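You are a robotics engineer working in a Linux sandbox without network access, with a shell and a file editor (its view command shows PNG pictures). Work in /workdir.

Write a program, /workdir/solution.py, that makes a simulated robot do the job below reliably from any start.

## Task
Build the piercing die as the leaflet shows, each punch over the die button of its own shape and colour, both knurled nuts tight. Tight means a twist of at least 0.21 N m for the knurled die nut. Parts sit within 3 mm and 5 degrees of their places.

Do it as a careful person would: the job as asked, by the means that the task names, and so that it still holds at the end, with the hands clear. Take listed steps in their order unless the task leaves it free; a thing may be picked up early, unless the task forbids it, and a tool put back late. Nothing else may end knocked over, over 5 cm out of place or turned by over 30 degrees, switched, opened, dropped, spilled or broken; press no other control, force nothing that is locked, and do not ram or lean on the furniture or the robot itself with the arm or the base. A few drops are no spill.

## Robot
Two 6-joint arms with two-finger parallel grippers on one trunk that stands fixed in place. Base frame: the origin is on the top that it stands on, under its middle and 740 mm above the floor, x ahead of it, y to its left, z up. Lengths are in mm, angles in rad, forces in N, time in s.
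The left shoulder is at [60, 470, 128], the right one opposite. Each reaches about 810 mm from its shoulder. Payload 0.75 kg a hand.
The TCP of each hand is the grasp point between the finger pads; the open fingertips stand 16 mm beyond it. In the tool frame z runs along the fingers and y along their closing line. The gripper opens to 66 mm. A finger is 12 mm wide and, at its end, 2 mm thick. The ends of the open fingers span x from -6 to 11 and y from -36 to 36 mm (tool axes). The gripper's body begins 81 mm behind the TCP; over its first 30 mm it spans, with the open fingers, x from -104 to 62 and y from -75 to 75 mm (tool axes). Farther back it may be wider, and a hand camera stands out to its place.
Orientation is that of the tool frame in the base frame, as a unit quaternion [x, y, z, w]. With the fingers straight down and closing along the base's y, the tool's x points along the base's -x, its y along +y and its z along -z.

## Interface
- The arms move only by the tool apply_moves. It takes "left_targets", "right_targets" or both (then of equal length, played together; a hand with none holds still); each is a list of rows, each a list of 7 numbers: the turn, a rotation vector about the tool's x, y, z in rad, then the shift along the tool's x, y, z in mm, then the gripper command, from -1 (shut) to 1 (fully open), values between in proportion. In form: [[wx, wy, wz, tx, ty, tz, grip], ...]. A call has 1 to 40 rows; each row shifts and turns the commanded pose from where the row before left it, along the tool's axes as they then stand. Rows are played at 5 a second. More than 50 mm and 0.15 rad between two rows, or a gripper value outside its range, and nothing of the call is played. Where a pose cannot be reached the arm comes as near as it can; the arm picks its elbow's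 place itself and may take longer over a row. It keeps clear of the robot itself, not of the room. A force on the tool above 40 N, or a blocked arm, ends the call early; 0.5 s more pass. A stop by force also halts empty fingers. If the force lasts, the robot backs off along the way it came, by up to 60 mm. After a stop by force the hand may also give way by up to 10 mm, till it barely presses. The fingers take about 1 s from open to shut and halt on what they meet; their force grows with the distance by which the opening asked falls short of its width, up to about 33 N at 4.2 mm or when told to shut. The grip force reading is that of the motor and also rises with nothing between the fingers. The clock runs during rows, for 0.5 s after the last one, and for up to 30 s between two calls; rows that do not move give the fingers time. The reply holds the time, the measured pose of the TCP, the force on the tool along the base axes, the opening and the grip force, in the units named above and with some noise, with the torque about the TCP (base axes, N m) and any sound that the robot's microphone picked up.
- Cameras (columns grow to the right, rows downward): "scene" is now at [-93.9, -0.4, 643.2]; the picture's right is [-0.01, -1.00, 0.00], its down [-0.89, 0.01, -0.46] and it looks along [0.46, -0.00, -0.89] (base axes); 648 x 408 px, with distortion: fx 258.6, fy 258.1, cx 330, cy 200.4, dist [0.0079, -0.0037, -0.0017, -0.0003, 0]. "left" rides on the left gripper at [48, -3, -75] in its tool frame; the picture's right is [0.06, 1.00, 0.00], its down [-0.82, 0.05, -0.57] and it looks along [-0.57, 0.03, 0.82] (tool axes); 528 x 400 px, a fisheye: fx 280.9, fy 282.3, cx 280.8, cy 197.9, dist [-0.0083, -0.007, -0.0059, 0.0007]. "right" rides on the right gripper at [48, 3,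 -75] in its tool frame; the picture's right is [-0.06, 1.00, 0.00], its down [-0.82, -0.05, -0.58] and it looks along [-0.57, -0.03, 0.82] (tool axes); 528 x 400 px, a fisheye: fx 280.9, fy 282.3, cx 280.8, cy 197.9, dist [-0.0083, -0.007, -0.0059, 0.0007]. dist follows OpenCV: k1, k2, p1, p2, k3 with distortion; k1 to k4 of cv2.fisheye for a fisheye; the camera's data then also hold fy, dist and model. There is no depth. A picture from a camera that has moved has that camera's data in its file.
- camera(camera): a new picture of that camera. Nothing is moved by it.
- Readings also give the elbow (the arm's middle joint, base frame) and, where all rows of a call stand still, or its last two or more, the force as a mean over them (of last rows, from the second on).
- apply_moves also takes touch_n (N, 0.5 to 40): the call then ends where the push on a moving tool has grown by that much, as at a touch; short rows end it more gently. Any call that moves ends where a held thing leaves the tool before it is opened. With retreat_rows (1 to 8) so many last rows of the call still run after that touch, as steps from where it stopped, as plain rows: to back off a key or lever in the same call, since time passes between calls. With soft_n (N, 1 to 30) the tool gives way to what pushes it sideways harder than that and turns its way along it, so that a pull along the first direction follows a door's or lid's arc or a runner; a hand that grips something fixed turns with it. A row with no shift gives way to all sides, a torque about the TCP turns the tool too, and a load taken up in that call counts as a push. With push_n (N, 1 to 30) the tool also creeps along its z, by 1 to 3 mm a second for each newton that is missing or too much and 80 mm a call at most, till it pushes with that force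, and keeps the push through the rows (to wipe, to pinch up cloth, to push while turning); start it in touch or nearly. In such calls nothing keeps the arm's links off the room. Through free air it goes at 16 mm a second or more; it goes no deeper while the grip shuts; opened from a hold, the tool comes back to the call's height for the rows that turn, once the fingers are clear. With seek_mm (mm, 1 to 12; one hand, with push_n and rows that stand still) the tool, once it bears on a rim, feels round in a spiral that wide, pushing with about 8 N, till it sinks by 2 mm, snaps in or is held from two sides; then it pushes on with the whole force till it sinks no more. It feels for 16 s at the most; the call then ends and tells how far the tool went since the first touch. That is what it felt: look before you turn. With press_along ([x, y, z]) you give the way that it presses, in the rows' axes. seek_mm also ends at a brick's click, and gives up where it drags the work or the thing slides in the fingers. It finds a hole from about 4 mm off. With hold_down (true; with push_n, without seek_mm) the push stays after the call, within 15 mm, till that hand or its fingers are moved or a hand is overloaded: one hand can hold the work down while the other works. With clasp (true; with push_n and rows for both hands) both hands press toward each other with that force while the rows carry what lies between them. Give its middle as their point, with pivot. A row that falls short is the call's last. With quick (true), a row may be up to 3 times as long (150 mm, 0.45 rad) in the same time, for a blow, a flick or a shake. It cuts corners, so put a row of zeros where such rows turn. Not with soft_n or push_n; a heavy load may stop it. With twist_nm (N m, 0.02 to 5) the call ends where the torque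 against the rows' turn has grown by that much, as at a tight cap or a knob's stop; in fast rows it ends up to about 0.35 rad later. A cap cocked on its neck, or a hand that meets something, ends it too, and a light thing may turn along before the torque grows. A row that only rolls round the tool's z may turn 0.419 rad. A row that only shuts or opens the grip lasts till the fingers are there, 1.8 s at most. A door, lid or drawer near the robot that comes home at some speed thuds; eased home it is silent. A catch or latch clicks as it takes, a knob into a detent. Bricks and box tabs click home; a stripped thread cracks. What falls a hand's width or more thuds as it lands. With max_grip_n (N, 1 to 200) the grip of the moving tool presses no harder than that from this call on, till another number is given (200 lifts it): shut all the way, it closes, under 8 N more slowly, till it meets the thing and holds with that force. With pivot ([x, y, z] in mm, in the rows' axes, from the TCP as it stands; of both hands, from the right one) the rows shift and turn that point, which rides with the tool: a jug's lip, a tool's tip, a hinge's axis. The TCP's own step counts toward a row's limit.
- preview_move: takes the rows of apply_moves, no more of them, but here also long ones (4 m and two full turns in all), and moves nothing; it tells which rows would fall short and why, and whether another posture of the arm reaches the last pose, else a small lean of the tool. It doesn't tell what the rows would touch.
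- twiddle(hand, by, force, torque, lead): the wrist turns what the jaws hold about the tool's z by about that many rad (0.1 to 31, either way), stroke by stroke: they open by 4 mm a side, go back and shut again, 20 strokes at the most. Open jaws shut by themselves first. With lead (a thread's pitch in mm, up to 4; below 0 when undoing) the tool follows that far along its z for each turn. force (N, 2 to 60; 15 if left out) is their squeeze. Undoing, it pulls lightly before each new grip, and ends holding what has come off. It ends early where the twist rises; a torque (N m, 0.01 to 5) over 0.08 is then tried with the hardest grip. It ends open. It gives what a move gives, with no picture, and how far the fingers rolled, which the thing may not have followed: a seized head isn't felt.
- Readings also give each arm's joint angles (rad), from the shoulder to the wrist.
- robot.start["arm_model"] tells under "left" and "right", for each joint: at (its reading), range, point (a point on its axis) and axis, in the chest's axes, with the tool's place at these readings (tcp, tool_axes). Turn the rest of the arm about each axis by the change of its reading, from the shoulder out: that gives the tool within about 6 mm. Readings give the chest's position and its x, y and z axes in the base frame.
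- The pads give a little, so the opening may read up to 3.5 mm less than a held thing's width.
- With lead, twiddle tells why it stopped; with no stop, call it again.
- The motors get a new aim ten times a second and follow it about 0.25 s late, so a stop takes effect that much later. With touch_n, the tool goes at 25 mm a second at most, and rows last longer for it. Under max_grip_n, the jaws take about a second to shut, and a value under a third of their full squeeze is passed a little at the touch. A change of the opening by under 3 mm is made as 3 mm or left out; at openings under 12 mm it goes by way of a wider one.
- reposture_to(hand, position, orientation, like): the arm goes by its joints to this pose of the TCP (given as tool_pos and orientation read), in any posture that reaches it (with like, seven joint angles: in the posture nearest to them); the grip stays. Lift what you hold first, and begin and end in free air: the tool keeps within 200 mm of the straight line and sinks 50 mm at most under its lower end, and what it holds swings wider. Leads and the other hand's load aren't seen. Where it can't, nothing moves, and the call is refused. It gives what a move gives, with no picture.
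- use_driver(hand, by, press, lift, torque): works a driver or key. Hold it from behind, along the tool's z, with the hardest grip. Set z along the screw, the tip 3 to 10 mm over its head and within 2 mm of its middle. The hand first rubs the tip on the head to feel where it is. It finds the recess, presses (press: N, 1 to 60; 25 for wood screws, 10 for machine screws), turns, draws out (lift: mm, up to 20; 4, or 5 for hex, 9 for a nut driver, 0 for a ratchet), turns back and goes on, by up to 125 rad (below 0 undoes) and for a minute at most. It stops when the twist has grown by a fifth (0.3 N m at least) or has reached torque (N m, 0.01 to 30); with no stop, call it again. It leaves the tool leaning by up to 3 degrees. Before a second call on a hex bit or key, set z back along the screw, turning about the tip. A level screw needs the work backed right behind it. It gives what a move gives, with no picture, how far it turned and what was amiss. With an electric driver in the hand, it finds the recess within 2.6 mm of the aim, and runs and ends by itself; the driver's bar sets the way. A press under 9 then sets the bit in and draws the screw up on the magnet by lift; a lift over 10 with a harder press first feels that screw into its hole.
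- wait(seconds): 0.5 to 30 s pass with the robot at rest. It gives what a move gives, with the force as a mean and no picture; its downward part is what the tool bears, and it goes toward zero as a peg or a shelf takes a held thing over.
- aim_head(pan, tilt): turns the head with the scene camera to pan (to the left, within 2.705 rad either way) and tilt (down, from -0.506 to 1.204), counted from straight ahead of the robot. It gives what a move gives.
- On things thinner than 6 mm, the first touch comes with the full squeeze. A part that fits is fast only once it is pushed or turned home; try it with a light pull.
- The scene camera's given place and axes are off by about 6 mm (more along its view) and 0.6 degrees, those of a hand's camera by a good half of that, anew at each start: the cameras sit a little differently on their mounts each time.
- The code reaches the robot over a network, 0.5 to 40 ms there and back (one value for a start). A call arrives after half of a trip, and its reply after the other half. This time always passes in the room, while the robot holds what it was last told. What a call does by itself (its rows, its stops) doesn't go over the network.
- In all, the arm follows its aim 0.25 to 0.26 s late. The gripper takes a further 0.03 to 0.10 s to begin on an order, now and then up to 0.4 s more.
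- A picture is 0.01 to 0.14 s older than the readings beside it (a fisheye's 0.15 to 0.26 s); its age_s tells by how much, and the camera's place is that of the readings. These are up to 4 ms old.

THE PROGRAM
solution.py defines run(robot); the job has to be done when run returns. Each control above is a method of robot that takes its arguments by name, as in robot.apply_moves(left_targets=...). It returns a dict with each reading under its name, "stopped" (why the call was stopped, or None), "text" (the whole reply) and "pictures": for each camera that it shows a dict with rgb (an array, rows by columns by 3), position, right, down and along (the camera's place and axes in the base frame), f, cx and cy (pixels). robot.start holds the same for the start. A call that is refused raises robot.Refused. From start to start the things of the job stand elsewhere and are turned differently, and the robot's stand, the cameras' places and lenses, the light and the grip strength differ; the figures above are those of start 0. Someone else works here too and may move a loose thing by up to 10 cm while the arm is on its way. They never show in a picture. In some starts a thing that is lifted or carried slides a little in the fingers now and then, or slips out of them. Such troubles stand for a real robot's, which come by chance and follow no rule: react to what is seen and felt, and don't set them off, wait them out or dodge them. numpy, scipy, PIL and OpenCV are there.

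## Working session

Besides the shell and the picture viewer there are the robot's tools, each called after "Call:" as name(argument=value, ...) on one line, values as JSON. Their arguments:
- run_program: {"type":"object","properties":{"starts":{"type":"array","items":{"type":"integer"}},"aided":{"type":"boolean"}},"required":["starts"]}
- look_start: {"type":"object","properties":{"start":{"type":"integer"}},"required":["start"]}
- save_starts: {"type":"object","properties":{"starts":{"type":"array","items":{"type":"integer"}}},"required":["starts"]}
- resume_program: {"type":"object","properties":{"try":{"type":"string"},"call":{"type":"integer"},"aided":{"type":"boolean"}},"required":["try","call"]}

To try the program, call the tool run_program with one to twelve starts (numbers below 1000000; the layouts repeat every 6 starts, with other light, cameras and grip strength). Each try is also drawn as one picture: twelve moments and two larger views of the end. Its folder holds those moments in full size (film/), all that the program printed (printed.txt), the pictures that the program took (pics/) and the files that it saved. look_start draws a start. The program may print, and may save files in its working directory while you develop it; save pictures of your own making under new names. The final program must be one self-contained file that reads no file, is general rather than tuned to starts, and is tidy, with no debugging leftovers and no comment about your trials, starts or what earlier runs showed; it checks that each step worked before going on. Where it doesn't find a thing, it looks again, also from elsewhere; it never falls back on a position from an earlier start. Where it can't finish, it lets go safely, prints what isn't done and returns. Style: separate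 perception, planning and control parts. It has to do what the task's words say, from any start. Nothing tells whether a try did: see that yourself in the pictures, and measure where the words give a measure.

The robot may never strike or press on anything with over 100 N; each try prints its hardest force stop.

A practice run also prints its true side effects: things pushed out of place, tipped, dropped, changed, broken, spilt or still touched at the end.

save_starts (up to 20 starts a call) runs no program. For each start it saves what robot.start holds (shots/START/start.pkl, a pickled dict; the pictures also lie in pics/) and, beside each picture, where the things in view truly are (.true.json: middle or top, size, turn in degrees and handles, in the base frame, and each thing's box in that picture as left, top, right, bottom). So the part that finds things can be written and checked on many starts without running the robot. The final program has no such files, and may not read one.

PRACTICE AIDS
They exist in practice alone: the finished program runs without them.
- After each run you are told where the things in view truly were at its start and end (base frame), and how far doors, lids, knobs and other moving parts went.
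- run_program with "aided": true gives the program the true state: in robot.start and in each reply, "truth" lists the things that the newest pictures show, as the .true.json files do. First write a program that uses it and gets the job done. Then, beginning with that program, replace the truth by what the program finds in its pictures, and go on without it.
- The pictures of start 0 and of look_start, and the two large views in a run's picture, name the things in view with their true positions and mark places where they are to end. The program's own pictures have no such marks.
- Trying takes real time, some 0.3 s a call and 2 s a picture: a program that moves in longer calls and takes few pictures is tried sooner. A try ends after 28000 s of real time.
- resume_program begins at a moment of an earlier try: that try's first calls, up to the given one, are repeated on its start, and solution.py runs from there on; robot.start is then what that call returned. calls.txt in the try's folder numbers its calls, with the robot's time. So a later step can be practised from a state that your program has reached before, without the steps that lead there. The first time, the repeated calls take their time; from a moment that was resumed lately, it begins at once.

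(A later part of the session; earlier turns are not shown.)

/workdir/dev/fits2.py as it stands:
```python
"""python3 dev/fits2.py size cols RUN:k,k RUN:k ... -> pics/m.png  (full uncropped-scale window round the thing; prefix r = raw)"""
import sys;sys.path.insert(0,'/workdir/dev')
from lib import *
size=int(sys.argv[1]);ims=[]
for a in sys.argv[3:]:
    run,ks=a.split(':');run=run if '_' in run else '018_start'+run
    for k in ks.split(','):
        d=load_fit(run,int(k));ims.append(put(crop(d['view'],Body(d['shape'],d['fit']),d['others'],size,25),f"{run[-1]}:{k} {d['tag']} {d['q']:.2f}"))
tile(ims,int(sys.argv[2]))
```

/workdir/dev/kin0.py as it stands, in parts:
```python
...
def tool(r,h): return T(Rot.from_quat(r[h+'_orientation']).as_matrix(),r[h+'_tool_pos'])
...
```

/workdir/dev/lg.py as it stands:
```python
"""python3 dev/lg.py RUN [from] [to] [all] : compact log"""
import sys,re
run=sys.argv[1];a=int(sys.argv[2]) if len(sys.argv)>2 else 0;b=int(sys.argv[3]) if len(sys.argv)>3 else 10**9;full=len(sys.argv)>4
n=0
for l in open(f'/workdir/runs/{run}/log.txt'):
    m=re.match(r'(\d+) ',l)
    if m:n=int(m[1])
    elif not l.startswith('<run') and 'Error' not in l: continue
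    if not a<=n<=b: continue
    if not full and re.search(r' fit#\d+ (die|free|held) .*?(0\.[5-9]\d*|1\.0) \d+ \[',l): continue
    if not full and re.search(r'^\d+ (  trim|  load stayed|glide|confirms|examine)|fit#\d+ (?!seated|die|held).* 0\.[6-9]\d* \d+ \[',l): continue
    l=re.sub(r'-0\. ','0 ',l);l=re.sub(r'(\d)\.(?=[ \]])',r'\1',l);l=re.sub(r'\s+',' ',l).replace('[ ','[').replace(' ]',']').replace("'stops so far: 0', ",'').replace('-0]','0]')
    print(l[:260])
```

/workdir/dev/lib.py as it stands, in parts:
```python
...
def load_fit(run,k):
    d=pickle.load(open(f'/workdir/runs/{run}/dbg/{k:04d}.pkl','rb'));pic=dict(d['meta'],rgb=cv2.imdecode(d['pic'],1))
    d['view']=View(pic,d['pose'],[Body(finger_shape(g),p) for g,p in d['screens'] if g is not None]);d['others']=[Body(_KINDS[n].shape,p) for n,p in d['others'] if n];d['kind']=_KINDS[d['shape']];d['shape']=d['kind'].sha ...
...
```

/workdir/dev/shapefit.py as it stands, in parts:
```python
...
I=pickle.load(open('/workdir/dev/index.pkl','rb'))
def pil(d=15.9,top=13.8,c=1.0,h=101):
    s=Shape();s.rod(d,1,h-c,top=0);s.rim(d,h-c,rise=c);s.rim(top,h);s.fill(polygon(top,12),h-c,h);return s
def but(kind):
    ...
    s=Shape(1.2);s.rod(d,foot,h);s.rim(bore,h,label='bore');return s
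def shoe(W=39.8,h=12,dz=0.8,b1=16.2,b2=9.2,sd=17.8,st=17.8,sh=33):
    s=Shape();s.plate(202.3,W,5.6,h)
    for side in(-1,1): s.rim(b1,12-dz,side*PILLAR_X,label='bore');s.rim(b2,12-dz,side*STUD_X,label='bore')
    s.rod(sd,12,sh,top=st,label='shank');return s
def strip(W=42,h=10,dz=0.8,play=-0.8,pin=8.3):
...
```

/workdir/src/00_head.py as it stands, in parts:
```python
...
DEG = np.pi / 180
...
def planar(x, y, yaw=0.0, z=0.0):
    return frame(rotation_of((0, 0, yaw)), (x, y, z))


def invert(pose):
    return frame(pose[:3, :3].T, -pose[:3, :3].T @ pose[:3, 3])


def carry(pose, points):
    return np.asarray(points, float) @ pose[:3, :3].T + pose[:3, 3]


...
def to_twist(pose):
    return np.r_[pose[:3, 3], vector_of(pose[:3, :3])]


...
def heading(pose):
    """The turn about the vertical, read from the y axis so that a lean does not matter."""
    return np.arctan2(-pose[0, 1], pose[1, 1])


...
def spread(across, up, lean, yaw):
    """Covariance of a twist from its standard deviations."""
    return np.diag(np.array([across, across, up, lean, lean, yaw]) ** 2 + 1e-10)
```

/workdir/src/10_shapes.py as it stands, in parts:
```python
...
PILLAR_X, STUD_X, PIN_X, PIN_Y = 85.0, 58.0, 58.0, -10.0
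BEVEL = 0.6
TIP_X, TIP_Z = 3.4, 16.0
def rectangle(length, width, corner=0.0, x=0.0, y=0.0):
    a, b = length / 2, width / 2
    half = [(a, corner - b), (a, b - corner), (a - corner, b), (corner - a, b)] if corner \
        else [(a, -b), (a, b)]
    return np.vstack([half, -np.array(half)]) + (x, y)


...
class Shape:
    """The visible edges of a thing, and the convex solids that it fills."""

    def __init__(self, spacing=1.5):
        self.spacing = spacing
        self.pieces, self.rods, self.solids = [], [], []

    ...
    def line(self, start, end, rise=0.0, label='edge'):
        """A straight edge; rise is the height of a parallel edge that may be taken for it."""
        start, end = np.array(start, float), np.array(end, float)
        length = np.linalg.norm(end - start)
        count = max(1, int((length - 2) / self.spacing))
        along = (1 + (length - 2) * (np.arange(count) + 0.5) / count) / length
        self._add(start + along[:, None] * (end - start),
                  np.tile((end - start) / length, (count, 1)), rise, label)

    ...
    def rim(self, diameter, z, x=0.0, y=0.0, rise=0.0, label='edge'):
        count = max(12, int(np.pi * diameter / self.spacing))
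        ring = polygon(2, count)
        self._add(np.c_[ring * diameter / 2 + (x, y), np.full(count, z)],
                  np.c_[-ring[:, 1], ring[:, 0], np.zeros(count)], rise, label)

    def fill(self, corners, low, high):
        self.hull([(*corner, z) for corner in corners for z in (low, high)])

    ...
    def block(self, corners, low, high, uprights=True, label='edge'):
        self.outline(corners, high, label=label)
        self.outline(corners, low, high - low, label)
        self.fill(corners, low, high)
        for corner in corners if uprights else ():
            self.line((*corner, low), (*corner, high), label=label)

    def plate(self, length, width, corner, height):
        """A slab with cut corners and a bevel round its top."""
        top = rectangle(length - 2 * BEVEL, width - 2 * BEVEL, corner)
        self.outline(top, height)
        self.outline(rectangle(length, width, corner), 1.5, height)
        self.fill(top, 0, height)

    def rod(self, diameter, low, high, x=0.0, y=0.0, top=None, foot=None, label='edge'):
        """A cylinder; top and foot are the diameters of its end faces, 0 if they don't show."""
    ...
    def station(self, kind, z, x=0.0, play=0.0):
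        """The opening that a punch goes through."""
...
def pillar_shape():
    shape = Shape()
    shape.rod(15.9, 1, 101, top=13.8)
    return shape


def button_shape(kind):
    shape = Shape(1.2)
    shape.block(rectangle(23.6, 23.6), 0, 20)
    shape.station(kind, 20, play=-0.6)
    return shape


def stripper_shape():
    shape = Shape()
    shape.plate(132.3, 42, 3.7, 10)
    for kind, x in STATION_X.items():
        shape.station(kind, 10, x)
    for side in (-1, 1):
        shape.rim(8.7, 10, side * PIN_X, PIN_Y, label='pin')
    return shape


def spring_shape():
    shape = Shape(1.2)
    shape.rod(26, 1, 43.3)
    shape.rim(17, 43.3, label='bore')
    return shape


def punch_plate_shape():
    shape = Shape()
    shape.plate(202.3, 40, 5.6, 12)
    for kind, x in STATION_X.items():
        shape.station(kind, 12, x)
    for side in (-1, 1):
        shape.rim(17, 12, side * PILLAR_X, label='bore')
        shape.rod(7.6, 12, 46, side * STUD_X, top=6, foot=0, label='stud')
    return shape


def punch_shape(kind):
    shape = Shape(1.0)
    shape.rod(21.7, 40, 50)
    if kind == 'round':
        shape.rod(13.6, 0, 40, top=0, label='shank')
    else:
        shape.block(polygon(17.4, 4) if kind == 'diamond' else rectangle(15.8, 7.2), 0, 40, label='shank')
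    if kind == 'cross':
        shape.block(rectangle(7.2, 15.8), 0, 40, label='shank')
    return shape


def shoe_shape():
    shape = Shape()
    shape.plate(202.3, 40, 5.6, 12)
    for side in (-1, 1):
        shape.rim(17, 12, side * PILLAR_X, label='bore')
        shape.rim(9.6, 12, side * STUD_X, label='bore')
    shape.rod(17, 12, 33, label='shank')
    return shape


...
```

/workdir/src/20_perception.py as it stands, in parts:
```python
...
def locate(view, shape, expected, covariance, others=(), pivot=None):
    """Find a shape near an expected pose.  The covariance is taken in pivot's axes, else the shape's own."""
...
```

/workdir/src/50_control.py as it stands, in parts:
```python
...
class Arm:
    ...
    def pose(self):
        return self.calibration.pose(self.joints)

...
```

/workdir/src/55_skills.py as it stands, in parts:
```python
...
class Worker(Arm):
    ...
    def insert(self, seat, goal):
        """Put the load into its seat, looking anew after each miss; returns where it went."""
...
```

```bash
cd /workdir; python3 dev/lg.py 018_start0 1005 1300 all | grep -vE "trim|confirms" | cut -c1-250 | head -50; echo; python3 dev/lg.py 018_start2 420 700 all | grep -vE "trim|confirms" | cut -c1-250 | head -50
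```

```text
1005 rebase ['stops so far: 2, the hardest at 40 N'] [0.5 -0.9 0 0.2 0.1 0.1] 
1005 SETBACK the left arm was stopped: out of reach 
1012 missing ['cross punch'] 
1012 CHECKPOINT diamond punch robot 1192s real 1286s 
1013 leg diamond punch left final 21.3 [-92.9 70.8 58.5 -29 -38.4 -70] 
1015 lost aim ['stops so far: 2, the hardest at 40 N'] 
1016 rebase ['stops so far: 2, the hardest at 40 N'] [1 -1.1 0.4 0 0 0.2] 
1016 SETBACK the left arm was stopped: out of reach 
1022 missing ['cross punch'] 
1022 CHECKPOINT diamond punch robot 1219s real 1305s 
1023 leg diamond punch left final 22.8 [-94.2 75.4 53.7 -41.3 31.2 99.8] 
1025 lost aim ['stops so far: 2, the hardest at 40 N'] 
1026 rebase ['stops so far: 2, the hardest at 40 N'] [-0.9 1 0.6 0 -0.2 0.1] 
1026 SETBACK the left arm was stopped: out of reach 
1032 missing ['cross punch'] 
1032 CHECKPOINT diamond punch robot 1246s real 1325s 
1033 leg diamond punch left final 17.5 [-95 69.9 58.5 -23.1 -40.9 -55.8] 
1035 lost aim ['stops so far: 2, the hardest at 40 N'] 
1036 rebase ['stops so far: 2, the hardest at 40 N'] [0.5 -0.6 -0.2 0 0.1 -0.1] 
1036 SETBACK the left arm was stopped: out of reach 
1036 Traceback (most recent call last): 
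<run_path>.Setback: the left arm was stopped: out of reach 
1036 END robot 1260s real 1336s 

420 home 21 [0.67 0.06 0.46] [0.2 0 0.2] lead [2 35 35 10 -14 -8] F [3 -9 32] 
421 home 25 [0.67 0.06 0.46] [0.2 0 0.2] lead [2 42 39 10 -14 -8] F [1 -2 32] 
422 lost aim ['stops so far: 1, the hardest at 40 N', 'stopped in row 3 (left hand): the force on the tool passed its limit at 40 N (the readings are from after the stop); the commanded pose is now the measured one'] 
423 rebase ['stops so far: 1, the hardest at 40 N'] [0 -0.1 0.1 0.1 0.1 0] 
423 home 29 [0.75 0.26 0.49] [0.2 0 0.2] lead [0 0 0 0 0 0] F [0 2 8] 
427 fit#67 die 0.79 330 [0.3 0.1 -0.1 0 0 0] 
427 fit#68 seated diamond button 0.69 121 [-0.3 0.8 2 -0.5 -0.2 0.5] 
427 CHECKPOINT cross button robot 492s real 494s 
428 preview left hand would fall short: row 28 (row 28: the arm would meet the robot's body; short by 9.0 mm and 0.0 rad; another posture of the arm reaches the last pose) 
429 leg cross button left final 5.4 [22.7 316.7 26.1 21.3 -11.7 120.8] 
433 examine cross button [(0.78, 0.76), (0.77, 0.75), (0.77, 0.78)] 
433 fit#69 cross button 0.78 147 [2.4 -2.9 -0.4 0 0 0] 
435 fit#70 cross button 0.01 146 [0.1 -0.3 -0.1 0 0 0.1] 
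435 SETBACK the cross button is not where it was 
440 lost aim ['stops so far: 1, the hardest at 40 N'] 
441 rebase ['stops so far: 1, the hardest at 40 N'] [0.1 0 0.1 -0.3 0 0] 
441 Traceback (most recent call last): 
<run_path>.Setback: the cross button is not where it was 
<run_path>.Setback: the left arm was stopped: out of reach 
441 END robot 518s real 514s 
```

```bash
cd /workdir; cp -r src src_018; python3 - <<'E'
import re
f='src/10_shapes.py';s=open(f).read()
def rep(a,b):
    global s
    assert s.count(a)==1,a
    s=s.replace(a,b)
rep("        self.fill(top, 0, height)\n","        self.fill(top, 0, height - BEVEL)\n")
rep("    shape.rod(15.9, 1, 101, top=13.8)\n","    shape.rod(15.9, 1, 100.6, top=0)\n    shape.rim(15.9, 100.6, rise=0.8)\n    shape.rim(13.8, 101.4)\n")
rep("    shape.block(rectangle(23.6, 23.6), 0, 20)\n    shape.station(kind, 20, play=-0.6)\n","    shape.block(rectangle(24.2, 24.2), 0.4, 19)\n    shape.station(kind, 19, play=-0.8)\n")
rep("        shape.station(kind, 10, x)\n","        shape.station(kind, 9.8, x, -0.8)\n")
rep("shape.rim(8.7, 10, side * PIN_X","shape.rim(8.3, 9.8, side * PIN_X")
rep("    shape.rod(26, 1, 43.3)\n    shape.rim(17, 43.3, label='bore')","    shape.rod(26.6, 1.8, 43.3)\n    shape.rim(16.2, 43.3, label='bore')")
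rep("        shape.station(kind, 12, x)\n    for side in (-1, 1):\n        shape.rim(17, 12, side * PILLAR_X, label='bore')\n        shape.rod(7.6, 12, 46,","        shape.station(kind, 12.4, x, 0.6)\n    for side in (-1, 1):\n        shape.rim(16.2, 11.6, side * PILLAR_X, label='bore')\n        shape.rod(7.6, 12, 46.5,")
rep("    shape.rod(21.7, 40, 50)\n","    shape.rod(22, 40, 50, top=21.5)\n")
rep("    shape.plate(202.3, 40, 5.6, 12)\n    for side in (-1, 1):\n        shape.rim(17, 12, side * PILLAR_X, label='bore')\n        shape.rim(9.6, 12, side * STUD_X, label='bore')\n    shape.rod(17, 12, 33, label='shank')",
"    shape.plate(202.3, 39.8, 5.6, 12)\n    for side in (-1, 1):\n        shape.rim(16.2, 11.3, side * PILLAR_X, label='bore')\n        shape.rim(9.2, 11.3, side * STUD_X, label='bore')\n    shape.rod(18.2, 12, 32.2, label='shank')")
open(f,'w').write(s)
E
cat > dev/t_load.py <<'E'
"""replay held pictures with a new rule"""
import sys;sys.path.insert(0,'/workdir/dev')
from lib import *
I=pickle.load(open('/workdir/dev/index.pkl','rb'))
def rule(view,tool,kind,pose,others,fresh):
    at=carry(tool,(TIP_X,0,TIP_Z-4));pivot=planar(*at[:2],heading(tool),at[2])
    spin=0.05 if kind.turns and not kind.closings else 0.008
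    def account(across,down,swing): return locate(view,kind.shape,pose,np.diag(np.array([across,0.5,down,0.002,swing,spin])**2),others,pivot)
    fits=[account(0.8 if fresh else 0.03,0.01,0.001),account(0.01,3,0.001),account(0.15,3,0.06)]
    if max(f.quality for f in fits)<0.5: fits.append(account(3,5,0.2))
    best=max(f.quality for f in fits);k=next(k for k,f in enumerate(fits) if f.quality>best-0.09)
    ch=to_twist(invert(pivot)@fits[k].pose@invert(pose)@pivot)/(1,1,1,DEG,DEG,DEG)
    return k,fits[k],ch,[round(f.quality,2) for f in fits]
for run in sys.argv[1:]:
    run='018_start'+run;print('==',run);L=[i for i in I if i[0]==run];out='';prev=None
    for a,b in zip(L,L[1:]):
        if not b[2].startswith('held'): continue
        d=load_fit(*b[:2]);tool=d['view'].screens[0].pose;fresh=a[2]==b[2][5:]
        if fresh:
            e=load_fit(*a[:2]);r=locate(e['view'],e['shape'],e['fit'],spread(1,0.02,0.001,0.01),e['others'])
            dd=carry(r.pose,e['shape'].middle)-carry(e['fit'],e['shape'].middle)
            held=invert(tool)@d['expected'];print(out);out=b[2][5:]+':'
        k,fit,ch,q=rule(d['view'],tool,d['kind'],tool@held,d['others'],fresh)
        if fit.quality>0.4: held=invert(tool)@fit.pose
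        out+=f' {fit.quality:.2f}'+(f'(x{ch[0]:.1f})' if fresh and k==0 else '')+(f'<#{b[1]} k{k} {q[0]} x{ch[0]:.1f} z{ch[2]:.1f} r{ch[4]:.1f}>' if k else '')
    print(out)
E
export OMP_NUM_THREADS=1 OPENBLAS_NUM_THREADS=1; (python3 dev/t_load.py 0 1 2 > /tmp/a.txt 2>&1 &); python3 dev/t_load.py 3 4 5 > /tmp/b.txt 2>&1; sleep 3; cat /tmp/a.txt /tmp/b.txt | grep -v '^$'
```

```text
== 018_start0
pillar: 0.43(x-0.1) 0.44<#20 k1 0.38 x-0.0 z-2.0 r-0.0> 0.53 0.46 0.43
pillar: 0.65(x-0.7) 0.64 0.63 0.68
round button: 0.72(x0.2)
round button: 0.59(x0.1) 0.71 0.65 0.63
diamond button: 0.62(x0.4) 0.56<#63 k1 0.42 x0.0 z-1.8 r-0.0> 0.53 0.47 0.49 0.44 0.46<#73 k1 0.43 x0.0 z0.4 r0.0> 0.49
cross button: 0.61(x0.7) 0.65 0.56 0.62<#88 k3 0.49 x1.2 z-1.3 r-1.1>
stripper: 0.79(x0.8) 0.73 0.65 0.65
spring: 0.52(x0.4) 0.54 0.55 0.59
spring: 0.49(x0.5) 0.48 0.47 0.43
punch plate: 0.74(x-0.2) 0.67 0.66 0.61
round punch: 0.79(x0.1) 0.68 0.72 0.68
== 018_start1
pillar: 0.59(x-0.4) 0.74<#20 k2 0.49 x0.1 z-0.1 r-2.1> 0.74 0.74 0.73
pillar: 0.76(x-0.7) 0.75 0.76 0.76<#39 k1 0.74 x0.0 z0.6 r0.0>
round button: 0.79(x0.1) 0.78 0.73 0.65<#51 k1 0.44 x-0.0 z-0.9 r-0.0>
diamond button: 0.66(x0.9) 0.67 0.63 0.55 0.52
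cross button: 0.73(x0.3) 0.72 0.67 0.66
stripper: 0.87(x0.8) 0.83 0.78 0.76
spring: 0.56(x0.7) 0.60 0.61 0.60
spring: 0.50(x-0.0) 0.55 0.54 0.62 0.55 0.60<#122 k1 0.52 x0.0 z3.0 r-0.0> 0.53 0.65<#127 k2 0.5 x-0.1 z-0.3 r-1.9>
punch plate: 0.78(x0.7) 0.77<#135 k2 0.29 x-0.1 z-0.7 r-14.6> 0.67 0.63
round punch: 0.87(x0.3) 0.72 0.75 0.80
diamond punch: 0.81(x0.2) 0.40<#167 k2 0.26 x0.0 z-0.1 r-1.5> 0.42
diamond punch: 0.62(x-0.1) 0.65 0.67 0.67 0.68
cross punch: 0.80(x0.6) 0.66<#192 k2 0.56 x0.0 z-0.5 r-5.0> 0.65 0.76<#198 k1 0.4 x0.0 z0.9 r-0.0>
top shoe: 0.73(x0.8) 0.59 0.57 0.60<#212 k1 0.49 x0.0 z2.7 r-0.0> 0.56 0.62 0.53 0.62<#222 k1 0.53 x-0.0 z-3.1 r0.0> 0.61<#225 k1 0.5 x-0.0 z3.1 r0.0> 0.50 0.59 0.53 0.57
nut: 0.55(x0.7) 0.61 0.62
== 018_start2
pillar: 0.56(x-0.8) 0.69 0.67 0.59
pillar: 0.59(x-0.0) 0.82 0.75 0.72
round button: 0.58(x1.1) 0.75<#44 k1 0.28 x-0.0 z-3.1 r0.0>
round button: 0.59(x-0.2) 0.72 0.65 0.60
diamond button: 0.67(x1.1) 0.59 0.48 0.45
== 018_start3
pillar: 0.60(x-0.4) 0.50<#19 k1 0.42 x0.0 z-0.7 r-0.0> 0.50 0.49<#23 k1 0.38 x-0.0 z1.2 r0.0>
pillar: 0.56(x0.1) 0.61 0.63 0.53
round button: 0.63(x0.6) 0.75<#43 k1 0.51 x0.0 z-2.5 r-0.0> 0.79 0.68<#47 k1 0.46 x-0.0 z-0.9 r-0.0>
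diamond button: 0.64(x0.6) 0.60 0.61 0.53<#59 k1 0.4 x-0.0 z-1.0 r-0.0>
cross button: 0.59(x0.8) 0.62 0.63 0.64<#71 k1 0.47 x-0.0 z-0.9 r0.0> 0.62<#73 k1 0.41 x0.0 z-0.7 r-0.0>
stripper: 0.75(x0.5) 0.79<#81 k1 0.52 x-0.0 z-3.4 r0.0> 0.77 0.70
spring: 0.51(x0.5) 0.55 0.52 0.55
spring: 0.48(x-0.1) 0.51<#107 k1 0.29 x-0.0 z-2.9 r0.0> 0.53 0.53
punch plate: 0.79(x1.2) 0.72 0.74 0.73 0.71
round punch: 0.78(x-0.1) 0.71 0.70 0.69
diamond punch: 0.65(x0.3) 0.48 0.54 0.54 0.58 0.60 0.68<#171 k1 0.49 x0.0 z0.7 r0.0>
cross punch: 0.68(x-0.2) 0.62 0.63 0.65<#186 k2 0.43 x0.1 z0.1 r-7.1> 0.68 0.66 0.64<#195 k1 0.6 x0.0 z0.4 r-0.0> 0.52 0.66<#201 k2 0.36 x0.0 z2.2 r-4.0> 0.65 0.59 0.64 0.62 0.66 0.60 0.58
cross punch: 0.59(x-0.3) 0.50 0.53 0.70<#230 k1 0.61 x-0.0 z-0.3 r-0.0>
top shoe: 0.66(x0.8) 0.68 0.64 0.59<#244 k1 0.53 x-0.0 z2.8 r0.0>
nut: 0.70(x0.2) 0.75<#252 k2 0.31 x0.0 z-2.4 r3.6> 0.76
== 018_start4
pillar: 0.69(x-0.7) 0.68 0.65 0.60 0.69
pillar: 0.55(x-1.2) 0.63<#33 k1 0.6 x-0.0 z0.4 r0.0> 0.61 0.60 0.55<#39 k1 0.47 x-0.0 z1.4 r0.0>
round button: 0.70(x0.2) 0.76 0.74 0.70
diamond button: 0.78(x-0.1) 0.59 0.67 0.70<#63 k1 0.61 x0.0 z-0.5 r0.0> 0.57
cross button: 0.63(x0.1) 0.74 0.68 0.61
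stripper: 0.85(x0.5) 0.77<#85 k3 0.22 x0.4 z-1.1 r-33.4> 0.78 0.81<#89 k2 0.6 x-0.0 z0.1 r-2.0> 0.79 0.78<#93 k2 0.63 x0.0 z-0.1 r2.1> 0.77 0.71 0.79<#99 k2 0.59 x-0.0 z-0.2 r-1.5> 0.79<#101 k2 0.67 x0.0 z0.0 r0.9> 0.79<#103 k2 0.57 x0.1 z-0.1 r-1.8> 0.80 0.80 0.81<#109 k2 0.55 x0.0 z-0.0 r-2.3> 0.80 0.75<#113 k2 0.43 x-0.2 z3.6 r2.4>
== 018_start5
pillar: 0.56(x-0.1) 0.63 0.66 0.61
pillar: 0.66(x-0.7) 0.72 0.77 0.71
round button: 0.58(x2.2) 0.69 0.70 0.67
diamond button: 0.71(x0.7) 0.59 0.60 0.59<#59 k1 0.45 x-0.0 z-1.0 r0.0>
cross button: 0.75(x0.8) 0.74 0.66 0.70<#71 k1 0.61 x0.0 z-0.4 r0.0> 0.75 0.63
stripper: 0.80(x-1.0) 0.78 0.76 0.82<#87 k2 0.73 x-0.0 z0.2 r0.4>
spring: 0.51(x-0.2) 0.57 0.56 0.63
spring: 0.46(x1.0) 0.51 0.52 0.40 0.49
spring: 0.48(x0.7) 0.54 0.53 0.50
punch plate: 0.74(x-0.8) 0.75<#135 k2 0.31 x0.0 z-0.7 r-8.8> 0.70 0.66
round punch: 0.82(x-0.1) 0.53 0.56 0.80
diamond punch: 0.79(x-0.5) 0.44 0.49 0.54 0.40 0.51<#178 k2 0.37 x0.0 z0.7 r-4.6> 0.54 0.48<#184 k1 0.4 x-0.0 z0.9 r-0.0> 0.48 0.52<#190 k1 0.45 x-0.0 z0.8 r-0.0> 0.52<#193 k1 0.44 x0.0 z0.9 r-0.0> 0.58<#196 k2 0.3 x-0.0 z1.8 r-5.9> 0.38
diamond punch: 0.63(x0.2) 0.68 0.70 0.77
cross punch: 0.82(x0.9) 0.62 0.63 0.77
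top shoe: 0.72<#231 k1 0.55 x-0.0 z0.9 r-0.0> 0.55 0.55 0.59 0.53 0.51 0.61<#246 k1 0.53 x-0.0 z2.8 r0.0> 0.52 0.59 0.51 0.60 0.51 0.59
```

```bash
cd /workdir; python3 - <<'E'
f='src/10_shapes.py';s=open(f).read()
def rep(a,b):
    global s
    assert s.count(a)==1,a
    s=s.replace(a,b)
rep('''    def __init__(self, spacing=1.5):
        self.spacing = spacing
''','''    def __init__(self, spacing=1.5, most_per_line=200):
        self.spacing, self.most_per_line = spacing, most_per_line
''')
rep("count = max(1, int((length - 2) / self.spacing))","count = int(np.clip((length - 2) / self.spacing, 1, self.most_per_line))")
rep("def stripper_shape():\n    shape = Shape()","def stripper_shape():\n    shape = Shape(1.5, 36)")
rep("def punch_plate_shape():\n    shape = Shape()","def punch_plate_shape():\n    shape = Shape(1.5, 44)")
rep("def shoe_shape():\n    shape = Shape()\n    shape.plate(202.3, 39.8,","def shoe_shape():\n    shape = Shape(1.2, 36)\n    shape.plate(202.3, 40.3,")
open(f,'w').write(s)
E
sed -i 's/^        if not b\[2\].startswith(.held.): continue/        if not b[2].startswith("held") or not any(w in b[2] for w in _os.environ.get("K","held").split(",")): continue/' dev/t_load.py
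export OMP_NUM_THREADS=1 OPENBLAS_NUM_THREADS=1; K=shoe,plate,stripper python3 dev/t_load.py 0 1 3 4 5 | grep -v '^$'; python3 dev/fits2.py 520 3 5:245,246 1:167 0:18,19 5:115
```

```text
== 018_start0Traceback (most recent call last):
  File "/workdir/dev/t_load.py", line 17, in <module>
    if not b[2].startswith("held") or not any(w in b[2] for w in _os.environ.get("K","held").split(",")): continue
                                                                 ^^^
NameError: name '_os' is not defined
```

View /workdir/pics/m.png

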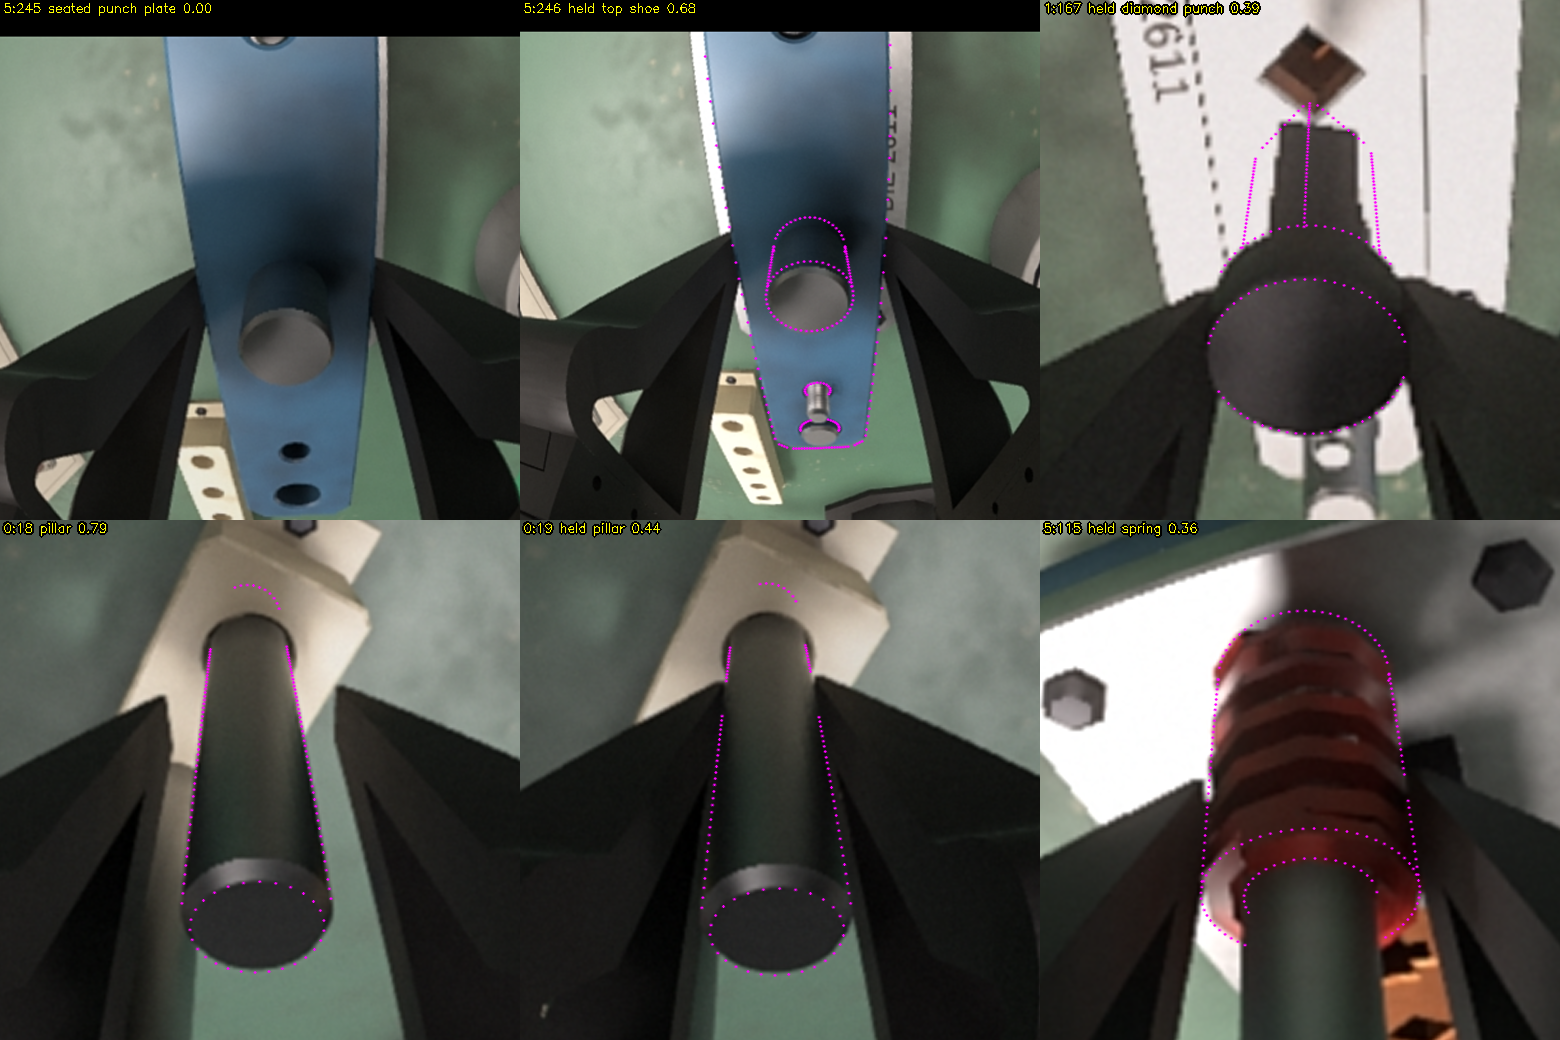

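```bash
cd /workdir; sed -i 's/_os.environ/__import__("os").environ/' dev/t_load.py; python3 - <<'E'
s=open('dev/shapefit.py').read()
s=s.replace("def pil(d=15.9,top=13.8,c=1.0,h=101)","def pil(d=15.9,top=13.8,c=2.2,h=101)").replace("s.rim(d,h-c,rise=c)","s.rim(d,h-c,rise=2.0)")
s=s.replace("def shoe(W=39.8,h=12,dz=0.8,b1=16.2,b2=9.2,sd=17.8,st=17.8,sh=33):\n    s=Shape()","def shoe(W=40.2,h=12,dz=0.8,b1=16.2,b2=9.2,sd=18,st=16.4,sh=33,c=0.9):\n    s=Shape(1.2,36)").replace("s.rod(sd,12,sh,top=st,label='shank')","s.rod(sd,12,sh-c,label='shank');s.rim(st,sh)")
open('dev/shapefit.py','w').write(s)
E
export OMP_NUM_THREADS=1 OPENBLAS_NUM_THREADS=1; (python3 dev/shapefit.py pillar "top shoe" > /tmp/a.txt &);  K=shoe,plate,stripper python3 dev/t_load.py 0 1 3 4 5 | grep -v '^$'; sleep 25; cat /tmp/a.txt
```

```text
== 018_start0
stripper: 0.76(x0.8) 0.68 0.62 0.64
punch plate: 0.72(x-0.2) 0.63 0.63 0.61
== 018_start1
stripper: 0.83(x0.8) 0.77 0.75 0.76
punch plate: 0.74(x0.7) 0.74<#135 k2 0.2 x-0.2 z-0.7 r-14.6> 0.64 0.60
top shoe: 0.74(x0.8) 0.63 0.65 0.55 0.62 0.62<#217 k1 0.51 x0.0 z-0.5 r0.0> 0.67 0.70 0.56 0.65 0.56 0.65 0.58
== 018_start3
stripper: 0.74(x0.5) 0.78<#81 k1 0.44 x-0.0 z-3.5 r-0.0> 0.77 0.69
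punch plate: 0.79(x1.2) 0.72 0.72 0.72 0.70
top shoe: 0.72(x0.8) 0.75 0.75 0.59<#244 k1 0.55 x-0.0 z0.4 r-0.0>
== 018_start4
stripper: 0.83(x0.5) 0.79<#85 k3 0.24 x0.4 z-1.3 r-33.6> 0.75 0.80<#89 k2 0.56 x0.0 z0.2 r-1.8> 0.77 0.75<#93 k2 0.56 x-0.1 z-0.4 r1.7> 0.75 0.71 0.77<#99 k2 0.54 x-0.0 z0.1 r-1.2> 0.71<#101 k1 0.65 x-0.0 z-0.6 r0.0> 0.78<#103 k2 0.62 x0.1 z0.5 r-1.0> 0.79 0.79 0.80<#109 k2 0.53 x0.1 z0.0 r-2.2> 0.79 0.73<#113 k2 0.41 x-0.1 z3.7 r2.6>
== 018_start5
stripper: 0.77(x-1.0) 0.72 0.71 0.74
punch plate: 0.73(x-0.8) 0.74<#135 k2 0.32 x-0.0 z-0.4 r-8.7> 0.68 0.67
top shoe: 0.67<#231 k1 0.55 x-0.0 z0.7 r-0.1> 0.59<#232 k1 0.52 x-0.0 z0.6 r-0.0> 0.69<#235 k2 0.58 x-0.0 z-0.9 r-0.7> 0.72<#238 k2 0.6 x-0.1 z0.1 r0.5> 0.53 0.62<#243 k1 0.52 x0.0 z-0.7 r0.0> 0.57 0.64 0.55 0.64 0.56 0.64 0.53
pillar 48 start 0.778
   0.804 {'d': 15.9, 'top': 13.8, 'c': 1.8, 'h': 101.6}
top shoe 12 start 0.707
   0.759 {'W': 39.8, 'h': 12.0, 'dz': 0.8, 'b1': 16.2, 'b2': 9.2, 'sd': 18.4, 'st': 16.8, 'sh': 32.6, 'c': 1.1}
```

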